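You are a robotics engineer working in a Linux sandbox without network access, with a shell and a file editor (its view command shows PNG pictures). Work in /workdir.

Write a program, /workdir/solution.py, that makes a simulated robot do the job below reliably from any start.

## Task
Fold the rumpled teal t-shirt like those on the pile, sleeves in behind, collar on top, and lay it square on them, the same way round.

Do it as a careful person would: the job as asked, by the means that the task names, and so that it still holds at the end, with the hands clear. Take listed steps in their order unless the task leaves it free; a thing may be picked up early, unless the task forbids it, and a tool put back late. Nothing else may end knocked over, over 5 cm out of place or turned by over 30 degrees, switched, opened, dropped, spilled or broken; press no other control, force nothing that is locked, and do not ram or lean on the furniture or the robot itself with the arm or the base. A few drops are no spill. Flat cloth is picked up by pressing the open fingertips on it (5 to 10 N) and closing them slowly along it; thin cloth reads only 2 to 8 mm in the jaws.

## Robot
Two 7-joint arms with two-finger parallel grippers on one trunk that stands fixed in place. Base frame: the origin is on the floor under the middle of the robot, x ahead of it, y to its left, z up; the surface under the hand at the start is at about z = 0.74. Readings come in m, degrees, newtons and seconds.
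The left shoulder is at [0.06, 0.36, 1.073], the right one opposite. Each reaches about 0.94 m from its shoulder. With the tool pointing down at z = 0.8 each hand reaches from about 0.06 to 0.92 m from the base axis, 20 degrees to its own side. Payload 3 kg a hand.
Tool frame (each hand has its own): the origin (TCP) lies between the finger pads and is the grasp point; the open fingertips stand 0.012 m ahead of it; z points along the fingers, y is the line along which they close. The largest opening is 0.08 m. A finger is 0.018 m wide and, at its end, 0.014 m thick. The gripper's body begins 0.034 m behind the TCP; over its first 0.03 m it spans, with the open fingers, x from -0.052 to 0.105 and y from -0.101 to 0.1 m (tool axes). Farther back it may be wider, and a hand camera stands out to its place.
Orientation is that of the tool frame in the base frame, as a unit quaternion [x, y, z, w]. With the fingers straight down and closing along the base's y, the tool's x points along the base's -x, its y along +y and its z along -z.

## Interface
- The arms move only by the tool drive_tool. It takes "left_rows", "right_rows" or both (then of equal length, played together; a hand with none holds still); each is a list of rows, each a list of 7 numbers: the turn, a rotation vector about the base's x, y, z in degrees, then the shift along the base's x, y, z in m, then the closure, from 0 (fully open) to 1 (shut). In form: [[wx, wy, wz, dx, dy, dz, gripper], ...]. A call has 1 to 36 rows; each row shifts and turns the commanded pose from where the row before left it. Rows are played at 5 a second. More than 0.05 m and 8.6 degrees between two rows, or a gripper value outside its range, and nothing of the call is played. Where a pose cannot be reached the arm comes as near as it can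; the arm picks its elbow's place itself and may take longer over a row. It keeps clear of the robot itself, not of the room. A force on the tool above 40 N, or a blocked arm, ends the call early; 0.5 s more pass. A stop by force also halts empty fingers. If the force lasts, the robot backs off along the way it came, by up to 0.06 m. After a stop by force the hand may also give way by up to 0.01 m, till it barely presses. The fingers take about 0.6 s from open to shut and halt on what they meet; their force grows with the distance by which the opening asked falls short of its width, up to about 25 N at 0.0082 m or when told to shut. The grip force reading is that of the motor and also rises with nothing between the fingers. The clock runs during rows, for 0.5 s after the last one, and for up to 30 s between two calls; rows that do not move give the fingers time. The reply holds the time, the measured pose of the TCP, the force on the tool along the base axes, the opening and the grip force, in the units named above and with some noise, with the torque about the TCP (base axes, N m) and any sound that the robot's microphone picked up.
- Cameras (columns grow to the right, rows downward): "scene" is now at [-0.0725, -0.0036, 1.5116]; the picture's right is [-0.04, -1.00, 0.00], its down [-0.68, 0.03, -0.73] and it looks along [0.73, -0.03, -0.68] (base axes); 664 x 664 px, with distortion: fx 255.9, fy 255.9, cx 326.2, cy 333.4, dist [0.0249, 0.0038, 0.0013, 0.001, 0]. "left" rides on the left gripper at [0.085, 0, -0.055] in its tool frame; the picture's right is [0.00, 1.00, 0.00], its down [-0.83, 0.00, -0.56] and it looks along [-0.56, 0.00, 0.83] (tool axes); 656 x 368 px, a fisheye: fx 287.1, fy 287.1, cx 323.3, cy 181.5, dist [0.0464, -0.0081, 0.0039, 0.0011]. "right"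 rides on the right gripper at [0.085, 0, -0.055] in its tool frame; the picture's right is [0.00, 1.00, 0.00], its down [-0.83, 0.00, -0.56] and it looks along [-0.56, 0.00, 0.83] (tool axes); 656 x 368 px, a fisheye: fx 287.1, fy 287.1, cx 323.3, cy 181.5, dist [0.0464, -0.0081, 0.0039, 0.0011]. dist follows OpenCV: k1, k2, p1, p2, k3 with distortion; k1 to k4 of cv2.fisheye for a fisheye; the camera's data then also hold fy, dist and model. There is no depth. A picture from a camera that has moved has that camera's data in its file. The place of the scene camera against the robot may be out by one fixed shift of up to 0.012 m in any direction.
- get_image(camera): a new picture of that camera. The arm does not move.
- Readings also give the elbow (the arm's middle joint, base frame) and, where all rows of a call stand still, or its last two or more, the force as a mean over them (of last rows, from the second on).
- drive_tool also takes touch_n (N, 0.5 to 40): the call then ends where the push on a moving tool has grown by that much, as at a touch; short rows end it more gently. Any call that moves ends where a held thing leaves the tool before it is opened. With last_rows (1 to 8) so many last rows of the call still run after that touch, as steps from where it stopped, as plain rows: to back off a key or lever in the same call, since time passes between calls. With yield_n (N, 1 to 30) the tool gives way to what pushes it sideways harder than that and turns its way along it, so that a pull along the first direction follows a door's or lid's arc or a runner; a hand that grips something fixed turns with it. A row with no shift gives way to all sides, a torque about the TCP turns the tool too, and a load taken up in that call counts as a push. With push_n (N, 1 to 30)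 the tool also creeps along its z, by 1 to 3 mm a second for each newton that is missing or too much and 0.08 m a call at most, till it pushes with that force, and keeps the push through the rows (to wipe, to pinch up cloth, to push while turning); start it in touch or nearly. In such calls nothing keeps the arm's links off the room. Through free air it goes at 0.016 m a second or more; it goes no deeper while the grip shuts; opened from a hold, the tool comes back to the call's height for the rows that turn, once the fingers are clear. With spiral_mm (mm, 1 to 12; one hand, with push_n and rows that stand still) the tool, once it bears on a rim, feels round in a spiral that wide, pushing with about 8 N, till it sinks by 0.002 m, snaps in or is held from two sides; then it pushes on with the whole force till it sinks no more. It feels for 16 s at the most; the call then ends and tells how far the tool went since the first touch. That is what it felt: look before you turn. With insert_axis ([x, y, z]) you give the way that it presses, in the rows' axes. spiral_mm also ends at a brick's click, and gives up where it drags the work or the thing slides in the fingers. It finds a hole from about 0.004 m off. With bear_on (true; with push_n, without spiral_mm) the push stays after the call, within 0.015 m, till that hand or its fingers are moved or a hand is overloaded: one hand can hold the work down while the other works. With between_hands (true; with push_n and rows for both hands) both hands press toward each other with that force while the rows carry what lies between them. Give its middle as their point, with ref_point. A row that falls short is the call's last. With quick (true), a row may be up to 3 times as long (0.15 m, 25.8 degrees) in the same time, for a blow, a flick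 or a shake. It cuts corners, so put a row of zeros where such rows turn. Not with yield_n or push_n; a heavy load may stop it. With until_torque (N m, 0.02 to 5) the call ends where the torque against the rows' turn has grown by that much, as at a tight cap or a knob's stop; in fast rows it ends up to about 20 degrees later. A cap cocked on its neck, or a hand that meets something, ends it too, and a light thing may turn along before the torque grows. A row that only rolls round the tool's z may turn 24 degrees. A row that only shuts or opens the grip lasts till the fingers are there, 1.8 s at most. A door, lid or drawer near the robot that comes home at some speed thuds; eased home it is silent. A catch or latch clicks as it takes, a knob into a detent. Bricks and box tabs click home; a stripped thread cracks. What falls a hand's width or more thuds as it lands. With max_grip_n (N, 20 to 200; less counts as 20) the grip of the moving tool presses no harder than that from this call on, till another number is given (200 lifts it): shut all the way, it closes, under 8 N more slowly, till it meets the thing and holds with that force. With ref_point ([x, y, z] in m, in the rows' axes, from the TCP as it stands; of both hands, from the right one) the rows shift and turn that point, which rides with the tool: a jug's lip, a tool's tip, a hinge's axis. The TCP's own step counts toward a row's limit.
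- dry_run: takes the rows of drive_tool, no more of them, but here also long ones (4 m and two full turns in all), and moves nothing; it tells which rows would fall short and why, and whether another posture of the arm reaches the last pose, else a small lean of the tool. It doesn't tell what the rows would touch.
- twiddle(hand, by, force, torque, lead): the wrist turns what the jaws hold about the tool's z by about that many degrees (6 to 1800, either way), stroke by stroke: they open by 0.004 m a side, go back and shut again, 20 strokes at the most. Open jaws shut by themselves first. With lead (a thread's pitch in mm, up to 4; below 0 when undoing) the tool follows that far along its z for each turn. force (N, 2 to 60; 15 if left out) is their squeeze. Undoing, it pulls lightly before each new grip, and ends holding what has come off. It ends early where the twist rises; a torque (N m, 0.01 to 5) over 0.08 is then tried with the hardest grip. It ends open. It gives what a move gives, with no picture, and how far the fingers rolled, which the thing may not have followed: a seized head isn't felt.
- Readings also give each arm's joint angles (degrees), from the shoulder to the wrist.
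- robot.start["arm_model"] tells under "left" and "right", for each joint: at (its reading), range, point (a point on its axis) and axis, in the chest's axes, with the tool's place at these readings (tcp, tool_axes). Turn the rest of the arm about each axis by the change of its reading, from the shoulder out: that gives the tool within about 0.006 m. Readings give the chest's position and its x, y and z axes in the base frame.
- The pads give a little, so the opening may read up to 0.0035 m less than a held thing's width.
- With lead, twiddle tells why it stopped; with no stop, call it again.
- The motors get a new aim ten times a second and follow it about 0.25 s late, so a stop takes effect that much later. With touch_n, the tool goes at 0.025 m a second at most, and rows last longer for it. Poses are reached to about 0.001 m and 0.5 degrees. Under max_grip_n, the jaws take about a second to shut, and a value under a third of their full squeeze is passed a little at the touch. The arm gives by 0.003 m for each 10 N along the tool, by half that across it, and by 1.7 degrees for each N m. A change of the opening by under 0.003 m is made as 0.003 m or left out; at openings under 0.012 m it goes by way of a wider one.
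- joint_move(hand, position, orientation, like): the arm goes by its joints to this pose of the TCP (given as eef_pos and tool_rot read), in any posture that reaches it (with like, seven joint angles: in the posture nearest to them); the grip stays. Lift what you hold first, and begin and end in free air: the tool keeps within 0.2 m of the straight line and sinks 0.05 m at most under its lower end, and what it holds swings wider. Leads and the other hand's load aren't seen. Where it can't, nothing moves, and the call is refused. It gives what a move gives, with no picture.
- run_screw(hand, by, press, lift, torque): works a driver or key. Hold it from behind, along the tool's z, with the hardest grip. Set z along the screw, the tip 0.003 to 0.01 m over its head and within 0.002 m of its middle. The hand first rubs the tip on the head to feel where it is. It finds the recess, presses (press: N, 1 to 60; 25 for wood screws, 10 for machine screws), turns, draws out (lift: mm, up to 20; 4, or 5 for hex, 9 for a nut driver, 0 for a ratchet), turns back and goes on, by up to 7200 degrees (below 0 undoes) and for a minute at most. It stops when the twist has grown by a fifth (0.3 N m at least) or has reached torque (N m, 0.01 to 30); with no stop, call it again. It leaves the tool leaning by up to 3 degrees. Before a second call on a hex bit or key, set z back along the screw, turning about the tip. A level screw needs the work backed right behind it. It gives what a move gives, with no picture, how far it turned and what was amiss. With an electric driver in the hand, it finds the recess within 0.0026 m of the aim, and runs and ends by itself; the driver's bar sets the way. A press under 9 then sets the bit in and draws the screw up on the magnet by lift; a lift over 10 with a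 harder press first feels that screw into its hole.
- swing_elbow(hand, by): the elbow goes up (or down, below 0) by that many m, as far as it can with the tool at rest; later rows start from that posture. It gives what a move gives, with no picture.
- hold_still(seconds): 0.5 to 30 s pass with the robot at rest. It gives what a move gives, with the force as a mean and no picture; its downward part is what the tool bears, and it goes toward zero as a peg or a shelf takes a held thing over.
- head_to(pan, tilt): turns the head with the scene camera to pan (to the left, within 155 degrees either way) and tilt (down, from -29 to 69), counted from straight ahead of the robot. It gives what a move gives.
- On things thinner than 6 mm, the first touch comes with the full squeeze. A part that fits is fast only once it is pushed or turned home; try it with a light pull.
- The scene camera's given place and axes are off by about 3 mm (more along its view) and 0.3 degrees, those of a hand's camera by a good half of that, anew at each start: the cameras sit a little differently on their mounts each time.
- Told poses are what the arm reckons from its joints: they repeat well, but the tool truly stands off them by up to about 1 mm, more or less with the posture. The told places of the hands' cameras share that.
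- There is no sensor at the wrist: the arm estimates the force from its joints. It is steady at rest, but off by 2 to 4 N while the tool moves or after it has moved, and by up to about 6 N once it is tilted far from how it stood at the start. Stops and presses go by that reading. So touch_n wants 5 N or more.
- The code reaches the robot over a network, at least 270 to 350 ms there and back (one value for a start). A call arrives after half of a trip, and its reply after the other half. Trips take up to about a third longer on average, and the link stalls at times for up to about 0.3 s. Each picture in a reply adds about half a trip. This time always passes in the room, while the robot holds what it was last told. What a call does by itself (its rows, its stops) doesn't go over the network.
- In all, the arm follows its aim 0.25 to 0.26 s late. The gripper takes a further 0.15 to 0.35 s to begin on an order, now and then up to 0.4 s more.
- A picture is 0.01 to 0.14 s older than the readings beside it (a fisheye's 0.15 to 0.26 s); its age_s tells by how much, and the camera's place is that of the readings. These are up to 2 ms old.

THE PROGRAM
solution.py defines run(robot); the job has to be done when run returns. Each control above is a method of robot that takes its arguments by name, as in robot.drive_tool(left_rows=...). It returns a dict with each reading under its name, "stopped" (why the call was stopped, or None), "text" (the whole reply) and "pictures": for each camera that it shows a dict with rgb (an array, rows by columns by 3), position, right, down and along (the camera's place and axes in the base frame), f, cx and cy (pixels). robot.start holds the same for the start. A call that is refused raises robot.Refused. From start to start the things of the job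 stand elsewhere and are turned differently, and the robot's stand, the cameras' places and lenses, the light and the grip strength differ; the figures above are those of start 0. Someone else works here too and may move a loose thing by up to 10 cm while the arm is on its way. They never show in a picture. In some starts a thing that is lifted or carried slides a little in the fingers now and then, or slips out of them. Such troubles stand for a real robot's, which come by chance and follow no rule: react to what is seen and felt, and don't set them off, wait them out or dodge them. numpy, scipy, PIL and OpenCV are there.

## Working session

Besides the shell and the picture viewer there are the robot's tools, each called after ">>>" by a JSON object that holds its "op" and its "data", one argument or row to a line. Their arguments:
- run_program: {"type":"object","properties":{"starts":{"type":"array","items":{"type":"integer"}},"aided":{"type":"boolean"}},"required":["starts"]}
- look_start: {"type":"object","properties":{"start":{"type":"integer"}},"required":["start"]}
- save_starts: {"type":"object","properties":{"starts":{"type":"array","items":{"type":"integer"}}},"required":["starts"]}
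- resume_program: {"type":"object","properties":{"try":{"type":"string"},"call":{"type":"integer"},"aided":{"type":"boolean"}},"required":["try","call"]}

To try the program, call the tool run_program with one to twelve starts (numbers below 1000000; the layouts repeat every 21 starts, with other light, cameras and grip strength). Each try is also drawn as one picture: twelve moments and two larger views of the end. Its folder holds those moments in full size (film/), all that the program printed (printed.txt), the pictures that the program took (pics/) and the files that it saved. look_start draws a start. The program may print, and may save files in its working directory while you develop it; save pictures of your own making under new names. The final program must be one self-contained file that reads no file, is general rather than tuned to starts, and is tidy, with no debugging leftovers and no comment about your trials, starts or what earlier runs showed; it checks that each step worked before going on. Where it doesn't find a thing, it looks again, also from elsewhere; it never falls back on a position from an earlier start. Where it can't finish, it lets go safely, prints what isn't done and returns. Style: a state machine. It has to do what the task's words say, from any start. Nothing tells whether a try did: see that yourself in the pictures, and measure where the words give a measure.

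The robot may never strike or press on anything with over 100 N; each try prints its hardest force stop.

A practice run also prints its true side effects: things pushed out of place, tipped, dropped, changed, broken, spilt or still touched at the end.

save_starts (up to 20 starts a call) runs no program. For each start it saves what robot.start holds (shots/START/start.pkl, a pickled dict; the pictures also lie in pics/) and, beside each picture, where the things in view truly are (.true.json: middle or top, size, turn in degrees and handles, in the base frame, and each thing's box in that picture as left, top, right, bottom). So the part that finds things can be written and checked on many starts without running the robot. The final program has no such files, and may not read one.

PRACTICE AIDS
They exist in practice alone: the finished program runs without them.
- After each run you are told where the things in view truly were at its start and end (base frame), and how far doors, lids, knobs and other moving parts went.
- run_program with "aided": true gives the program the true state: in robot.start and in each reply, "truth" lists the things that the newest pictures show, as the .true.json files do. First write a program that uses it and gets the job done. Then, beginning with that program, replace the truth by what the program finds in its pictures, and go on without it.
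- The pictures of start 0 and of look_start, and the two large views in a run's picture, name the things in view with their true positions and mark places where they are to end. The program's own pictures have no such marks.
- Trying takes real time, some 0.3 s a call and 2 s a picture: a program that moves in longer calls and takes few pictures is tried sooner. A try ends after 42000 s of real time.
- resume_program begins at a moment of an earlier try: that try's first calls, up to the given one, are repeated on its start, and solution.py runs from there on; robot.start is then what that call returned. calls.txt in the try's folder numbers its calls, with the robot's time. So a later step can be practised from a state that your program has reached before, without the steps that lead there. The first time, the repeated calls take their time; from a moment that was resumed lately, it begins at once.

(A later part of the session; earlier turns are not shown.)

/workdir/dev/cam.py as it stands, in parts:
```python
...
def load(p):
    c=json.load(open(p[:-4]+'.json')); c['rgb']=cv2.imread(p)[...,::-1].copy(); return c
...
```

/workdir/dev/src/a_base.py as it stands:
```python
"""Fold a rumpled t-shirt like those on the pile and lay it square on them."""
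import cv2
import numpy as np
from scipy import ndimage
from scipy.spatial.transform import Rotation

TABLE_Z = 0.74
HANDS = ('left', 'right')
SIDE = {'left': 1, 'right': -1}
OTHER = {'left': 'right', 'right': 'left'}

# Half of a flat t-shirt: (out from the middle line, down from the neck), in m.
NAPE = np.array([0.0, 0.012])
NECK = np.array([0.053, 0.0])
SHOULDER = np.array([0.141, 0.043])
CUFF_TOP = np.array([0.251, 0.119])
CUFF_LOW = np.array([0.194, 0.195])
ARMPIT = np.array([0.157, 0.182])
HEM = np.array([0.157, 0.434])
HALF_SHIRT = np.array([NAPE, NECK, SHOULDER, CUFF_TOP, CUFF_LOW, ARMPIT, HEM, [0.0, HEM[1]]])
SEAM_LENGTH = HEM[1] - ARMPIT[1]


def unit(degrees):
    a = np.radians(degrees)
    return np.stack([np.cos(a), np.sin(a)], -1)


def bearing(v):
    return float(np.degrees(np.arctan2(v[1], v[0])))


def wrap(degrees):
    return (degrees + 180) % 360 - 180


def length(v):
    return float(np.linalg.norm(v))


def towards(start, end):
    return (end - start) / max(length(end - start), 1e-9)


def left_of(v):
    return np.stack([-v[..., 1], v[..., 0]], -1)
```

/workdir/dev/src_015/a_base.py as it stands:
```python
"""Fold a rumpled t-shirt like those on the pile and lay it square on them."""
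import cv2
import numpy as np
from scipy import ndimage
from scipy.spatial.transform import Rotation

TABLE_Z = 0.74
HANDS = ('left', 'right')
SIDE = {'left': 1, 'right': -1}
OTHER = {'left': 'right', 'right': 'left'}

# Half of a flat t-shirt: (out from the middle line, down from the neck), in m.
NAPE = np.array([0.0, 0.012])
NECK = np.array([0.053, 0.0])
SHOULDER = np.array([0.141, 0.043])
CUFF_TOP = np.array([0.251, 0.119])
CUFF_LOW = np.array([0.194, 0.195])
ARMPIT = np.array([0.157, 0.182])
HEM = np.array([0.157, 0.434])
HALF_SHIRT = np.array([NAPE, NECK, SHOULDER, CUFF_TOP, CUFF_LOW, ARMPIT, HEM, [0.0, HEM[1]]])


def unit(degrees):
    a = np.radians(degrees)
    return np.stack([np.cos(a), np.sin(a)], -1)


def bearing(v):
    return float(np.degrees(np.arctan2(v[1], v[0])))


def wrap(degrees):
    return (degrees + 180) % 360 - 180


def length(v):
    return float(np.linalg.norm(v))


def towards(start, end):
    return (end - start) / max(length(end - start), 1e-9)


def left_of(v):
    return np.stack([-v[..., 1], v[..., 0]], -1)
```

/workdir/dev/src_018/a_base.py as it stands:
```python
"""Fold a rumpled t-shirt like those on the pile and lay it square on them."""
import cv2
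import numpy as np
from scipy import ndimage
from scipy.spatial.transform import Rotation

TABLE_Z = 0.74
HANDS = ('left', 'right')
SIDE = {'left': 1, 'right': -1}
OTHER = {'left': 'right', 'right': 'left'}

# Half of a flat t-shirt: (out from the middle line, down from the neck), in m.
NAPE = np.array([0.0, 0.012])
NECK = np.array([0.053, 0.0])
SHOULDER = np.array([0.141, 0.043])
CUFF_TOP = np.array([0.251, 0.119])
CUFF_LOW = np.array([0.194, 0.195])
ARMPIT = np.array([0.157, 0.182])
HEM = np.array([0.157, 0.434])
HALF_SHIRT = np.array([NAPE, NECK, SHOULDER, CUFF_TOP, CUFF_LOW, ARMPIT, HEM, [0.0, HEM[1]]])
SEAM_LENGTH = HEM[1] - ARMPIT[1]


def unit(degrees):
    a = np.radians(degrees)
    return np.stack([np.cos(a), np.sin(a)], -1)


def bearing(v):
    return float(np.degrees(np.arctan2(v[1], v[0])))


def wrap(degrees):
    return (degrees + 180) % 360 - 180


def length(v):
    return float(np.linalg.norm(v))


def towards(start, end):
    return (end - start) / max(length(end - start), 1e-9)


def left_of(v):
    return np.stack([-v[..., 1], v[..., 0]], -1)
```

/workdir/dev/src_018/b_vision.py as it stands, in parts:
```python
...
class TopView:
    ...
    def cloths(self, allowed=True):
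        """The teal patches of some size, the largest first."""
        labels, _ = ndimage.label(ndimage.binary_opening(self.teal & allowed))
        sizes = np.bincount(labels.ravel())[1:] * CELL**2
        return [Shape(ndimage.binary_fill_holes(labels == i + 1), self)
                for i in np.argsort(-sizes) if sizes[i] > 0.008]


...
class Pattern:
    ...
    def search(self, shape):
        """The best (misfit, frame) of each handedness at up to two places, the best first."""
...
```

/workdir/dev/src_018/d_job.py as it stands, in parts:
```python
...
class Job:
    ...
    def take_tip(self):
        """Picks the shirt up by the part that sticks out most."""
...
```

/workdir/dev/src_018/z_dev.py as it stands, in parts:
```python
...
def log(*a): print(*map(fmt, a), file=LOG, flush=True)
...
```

```bash
cd /workdir/dev; for k in 2 6; do grep -v '^   c\|^pile\|^mat' ../runs/019_start$k/log.txt | sed 's/would fall short//g; s/another posture of the arm reaches the last pose/AP/g' | cut -c1-170; done; grep '^   c' ../runs/019_start2/log.txt | tail -12 | cut -c1-200
```

```text
mid ok
0.23 30 0 0 [30.0,0.0] ok
0.23 30 12 0 [30.0,12.0] ok
0.23 30 12 -12 [30.0,12.0] ok
0.23 30 0 -25 [30.0,0.0] ok
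0.23 30 -15 -25 [30.0,-15.0] ok
0.23 37 0 0 [37.0,0.0] ok
0.23 37 12 0 [37.0,12.0] ok
0.23 37 12 -12 [37.0,12.0] ok
0.23 37 0 -25 [37.0,0.0] ok
0.23 37 -15 -25 [37.0,-15.0] ok
0.23 45 0 0 [45.0,0.0] ok
0.23 45 12 0 [45.0,12.0] ok
0.23 45 12 -12 [45.0,12.0] ok
0.23 45 0 -25 [45.0,0.0] ok
0.23 45 -15 -25 [45.0,-15.0] ok
0.28 30 0 0 [30.0,0.0] ok
0.28 30 12 0 [30.0,12.0] ok
0.28 30 12 -12 [30.0,12.0] ok
0.28 30 0 -25 [30.0,0.0] ok
0.28 30 -15 -25 [36.179,-7.138] ok
0.28 37 0 0 [37.0,0.0] ok
0.28 37 12 0 [37.0,12.0] ok
0.28 37 12 -12 [37.0,12.0] ok
0.28 37 0 -25 [37.0,0.0] ok
0.28 37 -15 -25 [41.943,-8.71] ok
0.28 45 0 0 [45.0,0.0] ok
0.28 45 12 0 [45.0,12.0] ok
0.28 45 12 -12 [45.0,12.0] ok
0.28 45 0 -25 [45.0,0.0] ok
0.28 45 -15 -25 [48.708,-10.283] ok
-0.12 30 True [8.0,0.0] left hand : row 5 (row 5: the arm would meet the other arm; short by 0.014 m and 1.0 degrees; no clear posture reaches the last pose from here)
-0.12 30 False [-0.466,-7.287] ok
-0.12 37 True [8.0,0.0] ok
-0.12 37 False [-0.466,-7.287] ok
-0.12 45 True [8.0,0.0] ok
-0.12 45 False [-0.466,-7.287] ok
-0.16 30 True [20.0,0.0] left hand : row 4 (row 4: the arm would meet the other arm; short by 0.043 m and 5.0 degrees; no clear posture reaches the last pose from here; i
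-0.16 30 False [5.405,-12.755] ok
-0.16 37 True [20.0,0.0] left hand : row 4, 5 (row 4: the arm would meet the other arm; short by 0.005 m and 1.0 degrees; no clear posture reaches the last pose from here
-0.16 37 False [5.405,-12.755] ok
-0.16 45 True [20.0,0.0] left hand : row 4 (row 4: the arm would meet the other arm; short by 0.041 m and 5.0 degrees; no clear posture reaches the last pose from here; i
-0.16 45 False [5.405,-12.755] ok
-0.2 30 True [30.0,0.0] left hand : row 4 (row 4: the arm would meet the other arm; short by 0.041 m and 6.0 degrees; no clear posture reaches the last pose from here)
-0.2 30 False [12.391,-19.966] ok
-0.2 37 True [30.0,0.0] left hand : row 4, 6 (row 4: the arm would meet the other arm; short by 0.016 m and 2.0 degrees; no clear posture reaches the last pose from here)
-0.2 37 False [12.391,-19.966] left hand : row 4, 5 (row 4: the arm would meet the other arm; short by 0.043 m and 5.0 degrees; no clear posture reaches the last pose fro
-0.2 45 True [30.0,0.0] left hand : row 5, 6 (row 5: the arm would meet the other arm; short by 0.026 m and 4.0 degrees; no clear posture reaches the last pose from here)
-0.2 45 False [12.391,-19.966] left hand : row 4, 5, 6 (row 4: the arm would meet the other arm; short by 0.04 m and 5.0 degrees; no clear posture reaches the last pose f
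moved 0.23 (19.2 37.1 -9.1 97.2 9.3 56.1 -174.7) (47 49.6 8.2 82.9 -66 40.2 101.2)
moved 0.05 (29.2 47 -5.5 79.4 9.2 63 -159.8) (41.3 30.9 -1.5 114 -84.2 23.9 117.1)
moved -0.19 (40.3 62.4 0 57.9 10 43.6 -146.1) (-73.1 81.5 72.8 140.3 -139.5 43.6 90.5)
moved -0.12 (42.5 59.5 -8 59.3 5.4 58.4 -143.9) (-52.9 75.6 78.2 137.7 -131 71.7 97)
moved 0.27 (0 36.4 2.6 99.6 29 57.1 -196.7) (17 85.4 76.4 72 -121.8 80.2 95.7)
mid ok
0.23 30 0 0 [30.0,0.0] ok
0.23 30 12 0 [30.0,12.0] ok
0.23 30 12 -12 [30.0,12.0] ok
0.23 30 0 -25 [30.0,0.0] ok
0.23 30 -15 -25 [32.695,-12.044] ok
0.23 37 0 0 [37.0,0.0] ok
0.23 37 12 0 [37.0,12.0] ok
0.23 37 12 -12 [37.0,12.0] ok
0.23 37 0 -25 [37.0,0.0] ok
0.23 37 -15 -25 [37.0,-15.0] ok
0.23 45 0 0 [45.0,0.0] ok
0.23 45 12 0 [45.0,12.0] ok
0.23 45 12 -12 [45.0,12.0] ok
0.23 45 0 -25 [45.0,0.0] ok
0.23 45 -15 -25 [45.0,-15.0] ok
0.28 30 0 0 [32.574,3.062] ok
0.28 30 12 0 [30.0,12.0] ok
0.28 30 12 -12 [30.0,12.0] ok
0.28 30 0 -25 [32.574,3.062] ok
0.28 30 -15 -25 [41.583,-1.222] ok
0.28 37 0 0 [37.0,0.0] ok
0.28 37 12 0 [37.0,12.0] ok
0.28 37 12 -12 [37.0,12.0] ok
0.28 37 0 -25 [37.0,0.0] ok
0.28 37 -15 -25 [47.296,-2.752] ok
0.28 45 0 0 [45.0,0.0] ok
0.28 45 12 0 [45.0,12.0] ok
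0.28 45 12 -12 [45.0,12.0] ok
0.28 45 0 -25 [45.0,0.0] ok
0.28 45 -15 -25 [54.009,-4.283] ok
-0.12 30 True [20.0,0.0] left hand : row 3, 4 (row 3: the arm would meet the other arm; short by 0.005 m and 1.0 degrees; no clear posture reaches the last pose from here
-0.12 30 False [7.82,-12.901] ok
-0.12 37 True [20.0,0.0] left hand : row 4 (row 4: the arm would meet the other arm; short by 0.025 m and 4.0 degrees; no clear posture reaches the last pose from here)
-0.12 37 False [7.82,-12.901] ok
-0.12 45 True [20.0,0.0] left hand : row 5 (row 5: the arm would meet the other arm; short by 0.015 m and 2.0 degrees; no clear posture reaches the last pose from here)
-0.12 45 False [7.82,-12.901] ok
-0.16 30 True [30.0,0.0] left hand : row 2, 3, 4 (row 2: the arm would meet the other arm; short by 0.008 m and 1.0 degrees; no clear posture reaches the last pose from h
-0.16 30 False [15.179,-19.748] left hand : row 5 (row 5: the arm would meet the other arm; short by 0.01 m and 1.0 degrees; no clear posture reaches the last pose from h
-0.16 37 True [30.0,0.0] left hand : row 3, 4 (row 3: the arm would meet the other arm; short by 0.017 m and 3.0 degrees; no clear posture reaches the last pose from here
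-0.16 37 False [15.179,-19.748] left hand : row 5 (row 5: the arm would meet the other arm; short by 0.03 m and 4.0 degrees; no clear posture reaches the last pose from h
-0.16 45 True [30.0,0.0] left hand : row 4 (row 4: the arm would meet the other arm; short by 0.041 m and 7.0 degrees; no clear posture reaches the last pose from here)
-0.16 45 False [15.179,-19.748] left hand : row 5 (row 5: the arm would meet the other arm; short by 0.035 m and 5.0 degrees; no clear posture reaches the last pose from 
-0.2 30 True [30.0,0.0] left hand : row 3, 4, 6 (row 3: the arm would meet the other arm; short by 0.017 m and 3.0 degrees; no clear posture reaches the last pose from he
-0.2 30 False [25.142,-29.682] left hand : row 5 (row 5: the arm would meet the other arm; short by 0.043 m and 7.0 degrees; no clear posture reaches the last pose from h
-0.2 37 True [30.0,0.0] left hand : row 4, 6 (row 4: the arm would meet the other arm; short by 0.039 m and 6.0 degrees; no clear posture reaches the last pose from here)
-0.2 37 False [25.142,-29.682] left hand : row 5, 6 (row 5: the arm would meet the other arm; short by 0.02 m and 3.0 degrees; no clear posture reaches the last pose from
-0.2 45 True [30.0,0.0] left hand : row 4, 5, 6 (row 4: the arm would meet the other arm; short by 0.016 m and 2.0 degrees; no clear posture reaches the last pose from he
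-0.2 45 False [25.142,-29.682] left hand : row 5, 6 (row 5: the arm would meet the other arm; short by 0.043 m and 7.0 degrees; no clear posture reaches the last pose fro
moved 0.23 (-9.6 45.9 25.7 86.4 -18.4 62.2 -159.2) (56.9 53 -8.6 78.2 -48.2 33.1 90.8)
moved 0.05 (7.6 57.4 26.6 65.9 -19.2 70.5 -147.3) (58.8 36.7 -24.3 110.3 -68 12.4 107)
fail -0.19 the left hand fell short by 0.035 m
moved -0.12 (26.2 63.4 19.8 56.7 -32.1 53.5 -128.6) (-53.9 66.4 73 132.3 -130.2 52.6 99.8)
moved 0.27 (-30.8 51.2 41.3 90.5 -7.4 57.2 -174.5) (18.7 84.6 73.1 65.2 -118.9 74.8 92.1)
   c6 t=11.3 r=42 l[0.502,0.283,1.0] F[3,1,3] w79.9 r[0.502,-0.339,1.0] F[0,-1,-1] w79.9 q3 -23 -1 ey 0.38   
   c7 t=15.8 r=56 l[0.688,0.05,0.88] F[-1,1,3] w34.9 r[0.563,0.051,0.88] F[0,-2,1] w34.9 q3 -4 4 ey 0.23   
   c8 t=34.3 r=107 l[0.687,0.23,0.851] F[3,-1,3] w34.9 r[0.562,0.23,0.85] F[0,-3,1] w34.9 q3 -9 8 ey 0.29   
   c9 pic p009_inline_scene (0.24)
   c10 t=37.2 r=114 l[0.689,0.052,0.85] F[1,0,2] w34.9 r[0.562,0.052,0.85] F[-1,-3,-1] w34.9 q3 -6 -2 ey 0.23   
   c11 pic p011_inline_scene (0.24)
   c12 t=42.6 r=124 l[0.688,-0.189,0.85] F[0,1,2] w34.9 r[0.563,-0.188,0.85] F[0,-4,1] w34.9 q3 0 73 ey 0.15   
   c13 pic p013_inline_scene (0.24)
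   c14 t=45.4 r=131 l[0.688,-0.118,0.851] F[3,1,2] w34.9 r[0.562,-0.12,0.85] F[-1,-2,1] w34.9 q3 -8 78 ey 0.16   
   c15 pic p015_inline_scene (0.24)
   c16 t=48.4 r=138 l[0.687,0.27,0.851] F[2,-1,3] w34.9 r[0.563,0.27,0.85] F[1,-4,1] w34.9 q3 3 76 ey 0.36   
   c17 pic p017_inline_scene (0.24)
```

```bash
cd /workdir/dev; cat > t5.py <<'E'
import sys,glob,re
from cam import *
ns={}; exec(open('src/a_base.py').read()+open('src/b_vision.py').read(),ns)
for k in range(12):
    L=open(f'/workdir/runs/018_start{k}/log.txt').read()
    py=float(re.search(r'pile \[([\d.]+),([\d.]+)\]',L)[2])
    fs=sorted(glob.glob(f'/workdir/runs/018_start{k}/p[0-9]*_loose_left.png'))
    c=load(fs[0]); v=ns['TopView'](c,0.745); sh=v.cloths((ns['GRID'][...,1]<py-0.11))[0]
    T=[o for o in c['truth'] if 'lies_open' in o][0]; own=np.array([v for kk,v in T.items() if 'own' in kk][0])[:,:2]
    m=re.search(r'state take_tip.*?TOUCH',L,re.S)[0].splitlines()[-1]
    l,r=[np.array(eval(x)) for x in re.findall(r'[lr](\[[^\]]*\]) F',m)]; p=l if l[2]<r[2] else r
    d=np.linalg.norm(sh.outline-sh.centre,axis=1); right=sh.outline[:,1]<sh.centre[1]-0.03
    print(k,'l' if p is l else 'r',p[:2],'cuffs',own[2:].tolist(),'max',round(d.max(),3),sh.outline[d.argmax()].round(3),'right max',round(d[right].max(),3),sh.outline[right][d[right].argmax()].round(3))
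    for f in fs[1:]+sorted(glob.glob(f'/workdir/runs/018_start{k}/p[0-9]*_oneside_left.png')):
        c=load(f); v=ns['TopView'](c,0.745); sh=v.cloths((ns['GRID'][...,1]<py-0.11))[0]
        fits=ns['SLEEVE'].search(sh); print('     ',f[-20:-9],[(round(m*1000,1),ns['end_of_seam'](sh,fr) is not None) for m,fr in fits[:3]],end='')
    print()
E
python3 t5.py; python3 top.py 018 4 330 0:7 3:6 1:6 2:7 1:30 2:24 9:34 11:24 1:43 2:37 9:47 11:38
```

```text
0 l [ 0.777 -0.016] cuffs [[0.689, 0.176], [0.763, 0.0]] max 0.139 [ 0.786 -0.032] right max 0.139 [ 0.786 -0.032]
      /p044_loose [(np.float64(2.1), True), (np.float64(4.7), False), (np.float64(4.9), False)]      057_oneside [(np.float64(2.1), True), (np.float64(4.0), False), (np.float64(4.4), False)]
1 r [ 0.729 -0.013] cuffs [[0.691, 0.193], [0.72, 0.004]] max 0.138 [ 0.734 -0.03 ] right max 0.138 [ 0.734 -0.03 ]
      /p043_loose [(np.float64(2.4), True), (np.float64(5.2), False), (np.float64(5.3), False)]      /p056_loose [(np.float64(2.3), True), (np.float64(3.8), False), (np.float64(4.0), False)]      069_oneside [(np.float64(1.8), True), (np.float64(4.2), False), (np.float64(4.9), False)]
2 r [ 0.771 -0.115] cuffs [[0.695, 0.08], [0.753, -0.102]] max 0.139 [ 0.78  -0.132] right max 0.139 [ 0.78  -0.132]
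      /p037_loose [(np.float64(2.3), True), (np.float64(5.3), False), (np.float64(5.3), False)]      /p050_loose [(np.float64(3.2), True), (np.float64(3.9), False), (np.float64(4.1), False)]      063_oneside [(np.float64(2.4), True), (np.float64(4.6), False), (np.float64(4.6), False)]
3 l [0.808 0.122] cuffs [[0.625, 0.228], [0.785, 0.124]] max 0.139 [0.824 0.114] right max 0.139 [0.824 0.114]
      /p044_loose [(np.float64(2.2), True), (np.float64(4.6), False), (np.float64(4.7), False)]      057_oneside [(np.float64(2.3), True), (np.float64(4.6), False), (np.float64(4.7), False)]
4 r [ 0.715 -0.038] cuffs [[0.669, 0.167], [0.701, -0.021]] max 0.138 [ 0.72  -0.056] right max 0.138 [ 0.72  -0.056]
      /p043_loose [(np.float64(1.9), True), (np.float64(4.3), False), (np.float64(4.8), False)]      /p056_loose [(np.float64(2.6), True), (np.float64(3.8), False), (np.float64(3.9), False)]      069_oneside [(np.float64(1.8), True), (np.float64(4.2), False), (np.float64(4.3), False)]
5 l [0.744 0.037] cuffs [[0.616, 0.201], [0.727, 0.045]] max 0.139 [0.756 0.024] right max 0.139 [0.756 0.024]
      /p044_loose [(np.float64(2.3), True), (np.float64(5.3), False), (np.float64(5.5), False)]      057_oneside [(np.float64(2.6), True), (np.float64(4.3), False), (np.float64(4.4), False)]
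6 l [0.802 0.073] cuffs [[0.695, 0.254], [0.788, 0.087]] max 0.138 [0.812 0.058] right max 0.138 [0.812 0.058]
      /p043_loose [(np.float64(1.8), True), (np.float64(5.4), False), (np.float64(5.4), False)]      /p056_loose [(np.float64(2.6), True), (np.float64(5.3), False), (np.float64(5.5), False)]      /p069_loose [(np.float64(2.3), True), (np.float64(4.8), False), (np.float64(5.1), False)]      082_oneside [(np.float64(2.0), True), (np.float64(5.1), False), (np.float64(5.1), False)]
7 r [ 0.801 -0.082] cuffs [[0.669, 0.08], [0.782, -0.075]] max 0.138 [ 0.814 -0.094] right max 0.138 [ 0.814 -0.094]
      /p047_loose [(np.float64(1.7), True), (np.float64(4.2), False), (np.float64(4.7), False)]      /p060_loose [(np.float64(2.7), True), (np.float64(4.0), False), (np.float64(4.0), False)]      /p122_loose [(np.float64(4.9), False), (np.float64(5.0), False), (np.float64(5.6), False)]      /p126_loose [(np.float64(4.9), False), (np.float64(5.0), False), (np.float64(5.6), False)]      /p130_loose [(np.float64(5.0), False), (np.float64(5.0), False), (np.float64(5.6), False)]      /p134_loose [(np.float64(5.0), False), (np.float64(5.0), False), (np.float64(5.6), False)]      /p138_loose [(np.float64(5.0), False), (np.float64(5.0), False), (np.float64(5.6), False)]      /p142_loose [(np.float64(5.0), False), (np.float64(5.0), False), (np.float64(5.6), False)]      /p146_loose [(np.float64(5.0), False), (np.float64(5.0), False), (np.float64(5.6), False)]      073_oneside [(np.float64(2.4), True), (np.float64(4.2), False), (np.float64(4.3), False)]
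8 r [ 0.756 -0.134] cuffs [[0.663, 0.055], [0.74, -0.12]] max 0.137 [ 0.764 -0.15 ] right max 0.137 [ 0.764 -0.15 ]
      /p046_loose [(np.float64(2.0), True), (np.float64(4.9), False), (np.float64(5.0), False)]      /p059_loose [(np.float64(2.6), True), (np.float64(4.0), False), (np.float64(4.0), False)]      072_oneside [(np.float64(1.8), True), (np.float64(4.5), False), (np.float64(4.5), False)]
9 r [ 0.752 -0.053] cuffs [[0.604, 0.097], [0.731, -0.046]] max 0.139 [ 0.766 -0.064] right max 0.139 [ 0.766 -0.064]
      /p047_loose [(np.float64(2.5), True), (np.float64(4.9), False), (np.float64(5.1), False)]      /p060_loose [(np.float64(4.0), False), (np.float64(4.0), False), (np.float64(4.4), False)]
10 r [ 0.765 -0.141] cuffs [[0.7, 0.061], [0.753, -0.123]] max 0.139 [ 0.77  -0.158] right max 0.139 [ 0.77  -0.158]
      /p047_loose [(np.float64(2.1), True), (np.float64(5.0), False), (np.float64(5.1), False)]      /p060_loose [(np.float64(2.9), True), (np.float64(4.1), False), (np.float64(4.2), False)]      /p120_loose [(np.float64(7.5), False), (np.float64(8.4), False), (np.float64(8.6), False)]      /p124_loose [(np.float64(8.5), False), (np.float64(8.6), False), (np.float64(8.6), False)]      /p128_loose [(np.float64(8.5), False), (np.float64(8.5), False), (np.float64(8.7), False)]      /p132_loose [(np.float64(5.4), False), (np.float64(8.5), False), (np.float64(8.5), False)]      /p136_loose [(np.float64(8.5), False), (np.float64(8.6), False), (np.float64(8.6), False)]      /p140_loose [(np.float64(5.1), False), (np.float64(8.5), False), (np.float64(8.5), False)]      /p144_loose [(np.float64(5.1), False), (np.float64(8.5), False), (np.float64(8.7), False)]      /p148_loose [(np.float64(5.0), False), (np.float64(8.5), False), (np.float64(8.5), False)]      073_oneside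 [(np.float64(1.7), True), (np.float64(4.8), False), (np.float64(4.8), False)]
11 r [ 0.759 -0.067] cuffs [[0.693, 0.128], [0.744, -0.057]] max 0.139 [ 0.768 -0.084] right max 0.139 [ 0.768 -0.084]
      /p038_loose [(np.float64(2.2), True), (np.float64(3.7), False), (np.float64(3.8), False)]      /p051_loose [(np.float64(2.4), True), (np.float64(4.0), False), (np.float64(4.2), False)]      064_oneside [(np.float64(2.0), True), (np.float64(4.6), False), (np.float64(4.7), False)]
12
```

View /workdir/dev/o.png

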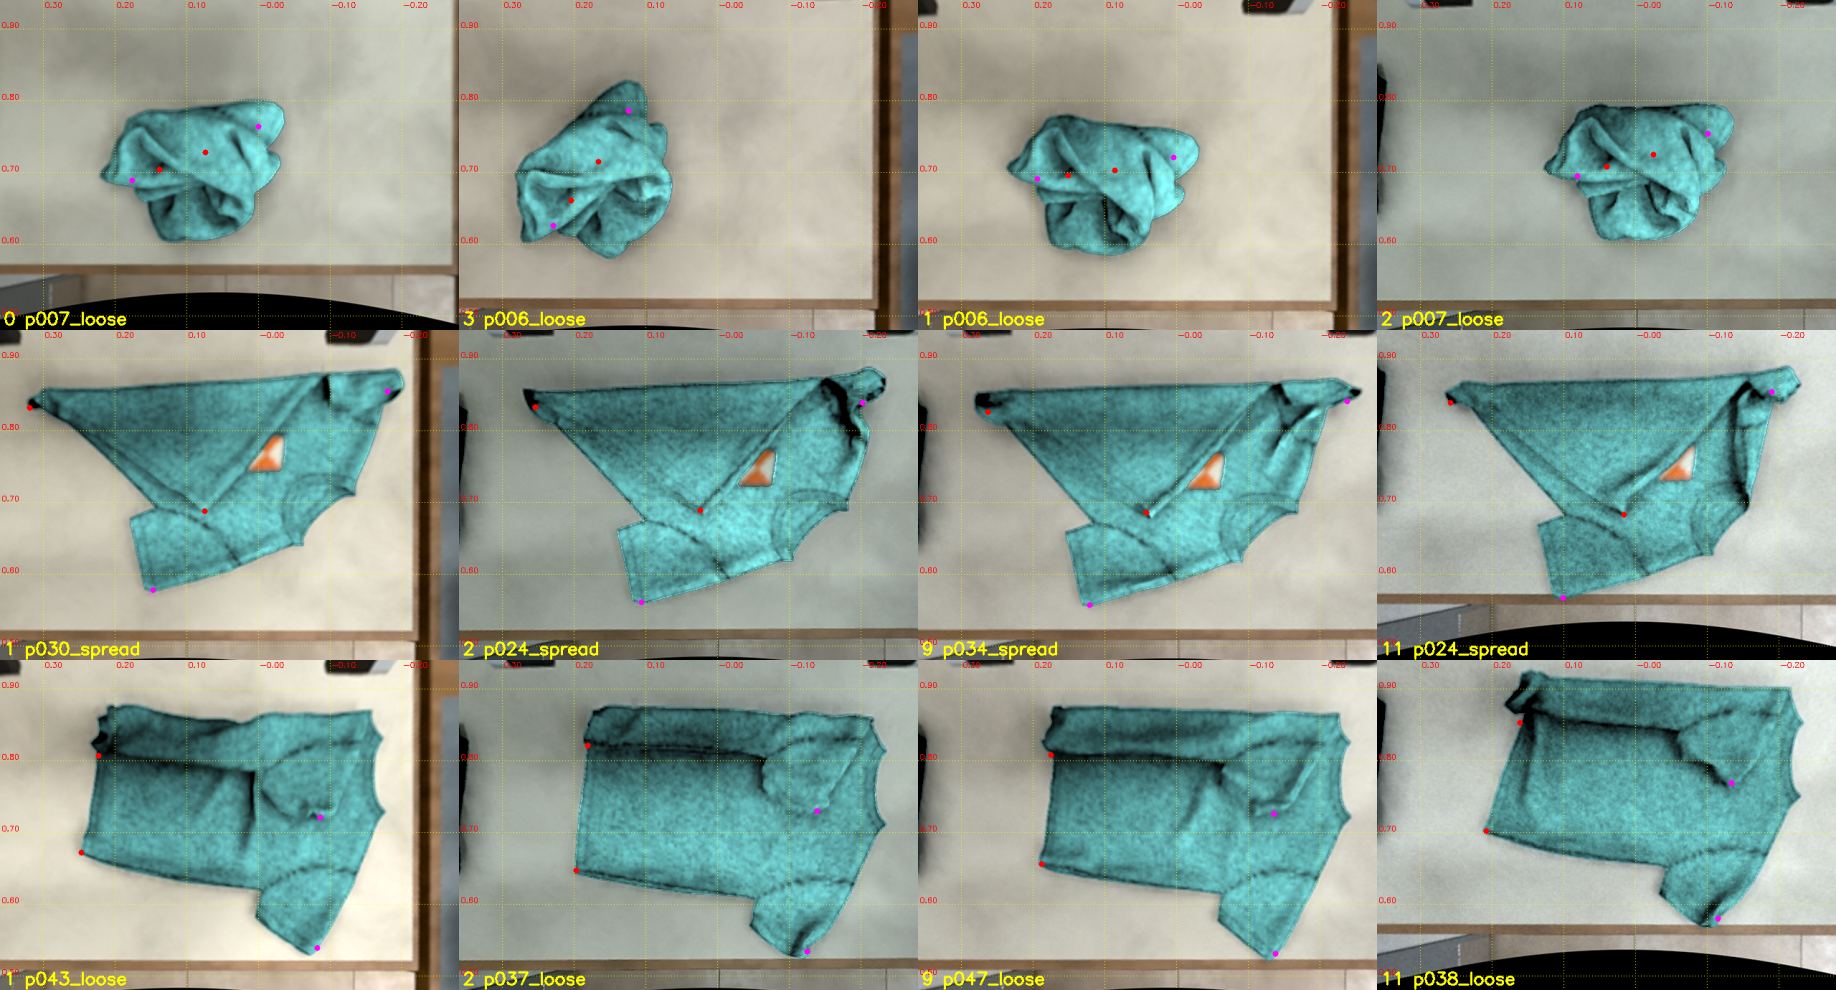

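```bash
cd /workdir; ls dev dev/src; wc -l dev/src/*; cat dev/build.sh; cat dev/src/a_base.py
```

```text
dev:
big.py
build.sh
cam.py
common.py
dig.sh
e1.py
e10.py
e2.py
e3.py
e4.py
e5.py
e6.py
e7.py
e8.py
e9.py
fake.py
fake2.py
ik.py
lanes.py
lib.py
o.png
o1.png
pile.py
replay.py
sc.py
seq.py
src
src_009
src_014
src_015
src_018
t1.py
t2.py
t3.py
t4.py
t5.py
top.py
v0.py
v1.py
vary.py
vis.py

dev/src:
a_base.py
b_vision.py
c_arms.py
d_job.py
z_dev.py
   48 dev/src/a_base.py
  293 dev/src/b_vision.py
  234 dev/src/c_arms.py
  581 dev/src/d_job.py
   49 dev/src/z_dev.py
 1205 total
cd /workdir/dev; cat src/a_base.py src/b_vision.py src/c_arms.py src/d_job.py src/z_dev.py lanes.py vary.py > ../solution.py
"""Fold a rumpled t-shirt like those on the pile and lay it square on them."""
import cv2
import numpy as np
from scipy import ndimage
from scipy.spatial.transform import Rotation

TABLE_Z = 0.74
HANDS = ('left', 'right')
SIDE = {'left': 1, 'right': -1}
OTHER = {'left': 'right', 'right': 'left'}

# Half of a flat t-shirt: (out from the middle line, down from the neck), in m.
NAPE = np.array([0.0, 0.012])
NECK = np.array([0.053, 0.0])
SHOULDER = np.array([0.141, 0.043])
CUFF_TOP = np.array([0.251, 0.119])
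CUFF_LOW = np.array([0.194, 0.195])
ARMPIT = np.array([0.157, 0.182])
HEM = np.array([0.157, 0.434])
HALF_SHIRT = np.array([NAPE, NECK, SHOULDER, CUFF_TOP, CUFF_LOW, ARMPIT, HEM, [0.0, HEM[1]]])
SEAM_LENGTH = HEM[1] - ARMPIT[1]


def unit(degrees):
    a = np.radians(degrees)
    return np.stack([np.cos(a), np.sin(a)], -1)


def bearing(v):
    return float(np.degrees(np.arctan2(v[1], v[0])))


def wrap(degrees):
    return (degrees + 180) % 360 - 180


def length(v):
    return float(np.linalg.norm(v))


def towards(start, end):
    return (end - start) / max(length(end - start), 1e-9)


def left_of(v):
    return np.stack([-v[..., 1], v[..., 0]], -1)
```

```bash
cd /workdir; cat dev/src/b_vision.py
```

```text
# ---------------------------------------------------------------- seeing

CELL = 0.002
GRID_CORNER = np.array([1.15, 0.80])
GRID = GRID_CORNER - CELL * np.moveaxis(np.indices((400, 650)), 0, -1)


def to_cells(points):
    return (GRID_CORNER - np.asarray(points)) / CELL


def project(picture, points):
    """Pixels at which points of the base frame show in a picture."""
    rays = points - np.asarray(picture['position'])
    x, y, z = (rays @ np.asarray(picture[axis]) for axis in ('right', 'down', 'along'))
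    k = picture['dist']
    if picture['model'] == 'fisheye':
        r = np.hypot(x, y) + 1e-12
        a = np.arctan2(r, z)
        scale = a * (1 + a**2 * (k[0] + a**2 * (k[1] + a**2 * (k[2] + a**2 * k[3])))) / r
        u, v = x * scale, y * scale
    else:
        x, y = x / np.maximum(z, 1e-3), y / np.maximum(z, 1e-3)
        r2 = x * x + y * y
        scale = 1 + r2 * (k[0] + r2 * (k[1] + r2 * k[4]))
        u = x * scale + 2 * k[2] * x * y + k[3] * (r2 + 2 * x * x)
        v = y * scale + k[2] * (r2 + 2 * y * y) + 2 * k[3] * x * y
    return np.stack([picture['cx'] + picture['f'] * u, picture['cy'] + picture['fy'] * v], -1)


class TopView:
    """A picture redrawn as seen from above, true to scale at height z."""

    def __init__(self, picture, z):
        self.z, self.eye = z, np.asarray(picture['position'])
        pixels = project(picture, np.dstack([GRID, np.full(GRID.shape[:2], z)])).astype(np.float32)
        rgb = cv2.remap(np.ascontiguousarray(picture['rgb']), pixels, None, cv2.INTER_LINEAR)
        self.rgb = cv2.GaussianBlur(rgb, (0, 0), 0.8).astype(np.float32)
        r, g, b = np.moveaxis(self.rgb, -1, 0)
        self.teal = (r < 0.7 * np.minimum(g, b) - 4) & (b > 0.7 * g) & (g > 0.7 * b)
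        self.orange = (r > 1.2 * g + 10) & (r > 1.4 * b)

    def shadow(self, corners, top):
        """The cells that an upright box with this footprint hides."""
        lid = self.eye[:2] + (corners - self.eye[:2]) * (self.eye[2] - self.z) / (self.eye[2] - top)
        cells = np.round(to_cells(np.vstack([corners, lid]))[:, ::-1]).astype(np.int32)
        return cv2.fillConvexPoly(np.zeros(self.teal.shape, np.uint8), cv2.convexHull(cells), 1) > 0

    def print_near(self, guess, radius):
        """The middle of the orange print that lies nearest to a guess, or None."""
        labels, count = ndimage.label(ndimage.binary_dilation(self.orange, iterations=4))
        marks = [GRID[(labels == i + 1) & self.orange] for i in range(count)]
        middles = [mark.mean(0) for mark in marks if 2e-4 < len(mark) * CELL**2 < 3e-3]
        return min((m for m in middles if length(m - guess) < radius), key=lambda m: length(m - guess), default=None)

    def cloths(self, allowed=True):
        """The teal patches of some size, the largest first."""
        labels, _ = ndimage.label(ndimage.binary_opening(self.teal & allowed))
        sizes = np.bincount(labels.ravel())[1:] * CELL**2
        return [Shape(ndimage.binary_fill_holes(labels == i + 1), self)
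                for i in np.argsort(-sizes) if sizes[i] > 0.008]


class Shape:
    """The silhouette of a piece of cloth on the table."""

    def __init__(self, mask, view):
        self.mask, self.view = mask, view
        self.points = GRID[mask]
        self.centre = self.points.mean(0)
        self.area = len(self.points) * CELL**2
        contour = max(cv2.findContours(mask.astype(np.uint8), cv2.RETR_EXTERNAL, cv2.CHAIN_APPROX_NONE)[0], key=len)
        self.outline = GRID[contour[:, 0, 1], contour[:, 0, 0]]
        inside, outside = (cv2.distanceTransform(m.astype(np.uint8), cv2.DIST_L2, 5) for m in (mask, ~mask))
        self.depths = CELL * np.where(mask, inside - 0.5, 0.5 - outside)
        self.shows_print = (mask & view.orange).sum() * CELL**2 > 1e-4

    def depth(self, points, order=1):
        """How far points lie inside the outline; negative outside."""
        return ndimage.map_coordinates(self.depths, np.moveaxis(to_cells(points), -1, 0), order=order, mode='nearest')

    def around(self, point, radius):
        return self.points[np.linalg.norm(self.points - point, axis=1) < radius]

    def farthest_from(self, point):
        return self.outline[np.argmax(np.linalg.norm(self.outline - point, axis=1))]

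    def corner(self, guess, outward, radius=0.03):
        """The point of the outline near a guess that stands out most in a direction."""
        gaps = np.linalg.norm(self.outline - guess, axis=1)
        near = self.outline[gaps < max(radius, gaps.min() + CELL)]
        height = near @ outward
        return near[height > height.max() - CELL].mean(0)

    def inward(self, tip):
        return towards(tip, self.around(tip, 0.04).mean(0))


class Frame:
    """Where a flat shirt lies: its neck, the way down to its hem and the way out to one side."""

    def __init__(self, origin, down, out):
        self.origin, self.down, self.out = origin, down, out

    def to_table(self, points):
        return self.origin + np.asarray(points) @ np.array([self.out, self.down])

    def to_shirt(self, points):
        return (points - self.origin) @ np.array([self.out, self.down]).T


class Pattern:
    """A stretch of the flat shirt's outline, to be found in a silhouette."""

    def __init__(self, corners):
        whole = np.vstack([HALF_SHIRT, HALF_SHIRT[::-1] * [-1, 1]]).astype(np.float32)
        probes = []
        for a, b in zip(corners, corners[1:]):
            across = 0.008 * left_of(towards(a, b))
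            for p in np.linspace(a, b, round(length(b - a) / 0.012), endpoint=False):
                probes += [p - across, p, p + across]
        self.probes = np.array(probes)
        self.depths = np.array([cv2.pointPolygonTest(whole, tuple(p), True) for p in self.probes])

    def misfits(self, shape, poses, mirror, order=1):
        """Mean miss in m for each pose: where the cuff's top lies, and the bearing of the hem."""
        down = unit(poses[:, 2])[:, None]
        local = self.probes - CUFF_TOP
        points = poses[:, None, :2] + local[:, :1] * mirror * left_of(down) + local[:, 1:] * down
        return np.minimum(np.abs(shape.depth(points, order) - self.depths), 0.015).mean(1)

    def settle(self, shape, pose, mirror):
        steps = np.moveaxis(np.indices((3, 3, 3)), 0, -1).reshape(-1, 3) - 1
        for size in [4] * 4 + [2] * 4 + [1] * 4 + [0.5] * 3:
            poses = pose + steps * size * np.array([0.001, 0.001, 0.5])
            misfits = self.misfits(shape, poses, mirror)
            pose = poses[np.argmin(misfits)]
        down = unit(pose[2])
        out = mirror * left_of(down)
        return misfits.min(), Frame(pose[:2] - CUFF_TOP[0] * out - CUFF_TOP[1] * down, down, out)

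    def search(self, shape):
        """The best (misfit, frame) of each handedness at up to two places, the best first."""
        tips = shape.outline[::4]
        turns = np.arange(0, 360, 6)
        poses = np.column_stack([np.repeat(tips, len(turns), 0), np.tile(turns, len(tips))])
        found = []
        for mirror in (1, -1):
            misfits = self.misfits(shape, poses, mirror, order=0)
            for _ in range(2):
                best = poses[np.argmin(misfits)]
                found.append(self.settle(shape, best, mirror))
                misfits[np.linalg.norm(poses[:, :2] - best[:2], axis=1) < 0.05] = np.inf
        return sorted(found, key=lambda fit: fit[0])

    def refit(self, shape, frame):
        pose = np.append(frame.to_table(CUFF_TOP), bearing(frame.down))
        return self.settle(shape, pose, np.sign(frame.out @ left_of(frame.down)))


SLEEVE = Pattern([SHOULDER, CUFF_TOP, CUFF_LOW, ARMPIT, ARMPIT + [0, 0.07]])
WHOLE_SIDE = Pattern([NECK * [-1, 1], *HALF_SHIRT])


class Side:
    """The top of a sleeve's cuff and the hem's corner below it; whole if none of the seam is tucked under."""

    def __init__(self, frame, cuff, hem):
        self.frame, self.cuff, self.hem = frame, cuff, hem
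        self.whole = length(hem - frame.to_table(ARMPIT)) > SEAM_LENGTH - 0.012


def end_of_seam(shape, frame):
    """Follows the outline down from an armpit to the hem's corner; None where there is none."""
    armpit = frame.to_table(ARMPIT)
    start = np.argmin(np.linalg.norm(shape.outline - armpit, axis=1))
    seams = [np.roll(shape.outline, -start, 0)[::way] for way in (1, -1)]
    seam = min(seams, key=lambda s: length(s[30] - (armpit + 0.06 * frame.down)))
    reach = np.linalg.norm(seam - armpit, axis=1)
    seam = seam[:min(200, np.argmax(np.append(reach, 1) > SEAM_LENGTH + 0.045))]
    first = np.argmax(reach > SEAM_LENGTH - 0.1)
    if not 0 < first < len(seam):
        return None
    down = towards(armpit, seam[first])
    out = left_of(down) * np.sign(left_of(down) @ frame.out)
    last = first + np.argmax(seam[first:] @ (down + out))
    bulge = np.abs((seam[:last] - armpit) @ left_of(towards(armpit, seam[last]))).max()
    return seam[last] if first < last < len(seam) - 5 and bulge < 0.03 and down @ frame.down > 0.8 else None


def find_sides(shape):
    """The sides of the shirt that show in its silhouette from the cuff to the hem."""
    seams = [(frame, end_of_seam(shape, frame)) for misfit, frame in SLEEVE.search(shape) if misfit < 0.0045]
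    return [Side(frame, shape.corner(frame.to_table(CUFF_TOP), frame.out, 0.015), hem)
            for frame, hem in seams if hem is not None]


def side_of_triangle(shape):
    """The side of a shirt that lies doubled along its diagonal: from the apex to the nearer end."""
    end = shape.farthest_from(shape.centre)
    ends = [end, shape.farthest_from(end)]
    apex = shape.outline[np.argmax(np.abs((shape.outline - end) @ left_of(towards(*ends))))]
    hem = min(ends, key=lambda point: length(point - apex))
    if shape.area < 0.07 or abs(length(hem - apex) - length(HEM - CUFF_TOP)) > 0.04:
        return []
    mirror = np.sign((apex - shape.centre) @ left_of(hem - apex))
    down = unit(bearing(hem - apex) + mirror * (bearing(HEM - CUFF_TOP) - 90))
    out = mirror * left_of(down)
    return [Side(Frame(apex - CUFF_TOP[0] * out - CUFF_TOP[1] * down, down, out), apex, hem)]


def edge_line(along, across, low, high, sign):
    """Straight line (slope, offset) through one long edge between low and high, and its waviness."""
    stations = np.arange(low, high, 0.01)
    edge = np.array([sign * (np.max(sign * across[np.abs(along - s) < 0.005], initial=-1) + CELL / 2)
                     for s in stations])
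    line = np.polyfit(stations, edge, 1)
    return line, np.abs(edge - np.polyval(line, stations)).max()


class Oblong:
    """A folded shirt as a rectangle; axis points from its foot to its head."""

    def __init__(self, shape, axis):
        for _ in range(3):
            along, across = ((shape.points - shape.centre) @ v for v in (axis, left_of(axis)))
            low, high = along.min() + 0.025, along.max() - 0.035
            (left, wavy_l), (right, wavy_r) = (edge_line(along, across, low, high, sign) for sign in (1, -1))
            self.axis = axis
            axis = unit(bearing(axis) + np.degrees(np.arctan((left[0] + right[0]) / 2)))
        self.across = left_of(self.axis)
        self.widths = np.polyval(left - right, [low, high])
        self.width, self.wavy = self.widths.mean(), max(wavy_l, wavy_r)
        self.flare = np.degrees(np.arctan((left[0] - right[0]) / 2))
        middle = (left[1] + right[1]) / 2
        half = 0.35 * self.width
        foot, _ = edge_line(across, along, middle - half, middle + half, -1)
        start = np.polyval(foot, middle)
        self.skew = np.degrees(np.arctan(foot[0]))
        self.length = along.max() + CELL / 2 - start
        self.foot = shape.centre + middle * self.across + start * self.axis
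        self.centre = self.foot + self.axis * self.length / 2
        self.notch = along.max() - along[np.abs(across - middle) < 0.01].max(initial=-1)
        self.fill = shape.area / (self.width * self.length)

    def corners(self, margin=0.0):
        a, b = (self.length / 2 + margin) * self.axis, (self.width / 2 + margin) * self.across
        return self.centre + np.array([a + b, a - b, -a - b, b - a])


def as_folded_shirt(shape):
    """The oblong whose head is the side of a silhouette that has the neck's notch."""
    turn = cv2.minAreaRect(shape.outline.astype(np.float32))[2]
    return max((Oblong(shape, unit(turn + 90 * i)) for i in range(4)), key=lambda box: box.notch)


def find_stack(cloths):
    """The silhouette that is a neatly folded shirt with its print up, or None."""
    for cloth in cloths:
        if cloth.shows_print and cloth.area > 0.02:
            box = as_folded_shirt(cloth)
            if box.wavy < 0.012 and box.fill > 0.88:
                return cloth
    return None


def print_height(pictures, guess):
    """The height at which two pictures from different places show a print at the same spot."""
    levels = (TABLE_Z, TABLE_Z + 0.06)
    spots = [[TopView(picture, z).print_near(guess, 0.12) for picture in pictures] for z in levels]
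    if any(spot is None for pair in spots for spot in pair):
        return None
    low, high = (first - second for first, second in spots)
    return levels[0] + (levels[1] - levels[0]) * (low @ (low - high)) / length(low - high)**2


def find_mat(view, shirt):
    """The near and the right edge of the even surface on which the shirt lies."""
    ring = (shirt.depths < -0.01) & (shirt.depths > -0.04)
    blue = view.rgb[..., 2] / np.median(view.rgb[ring][:, 2])
    blue[ndimage.binary_dilation(view.teal | shirt.mask, iterations=4)] = np.nan
    row, column = to_cells(shirt.centre).astype(int)
    edges = []
    for band, start in ((blue[:, column - 90:column + 90], row), (blue[row - 40:row + 90].T, column)):
        profile = np.ma.median(np.ma.masked_invalid(band[start:]), axis=1).filled(1)
        drop = profile[4:] / np.maximum(profile[:-4], 0.01)
        first = np.argmax(drop < 0.8)
        if drop[first] >= 0.8:
            return None
        edges.append(start + first + np.argmin(drop[first:first + 4]) + 2)
    return GRID_CORNER - CELL * np.array(edges)
```

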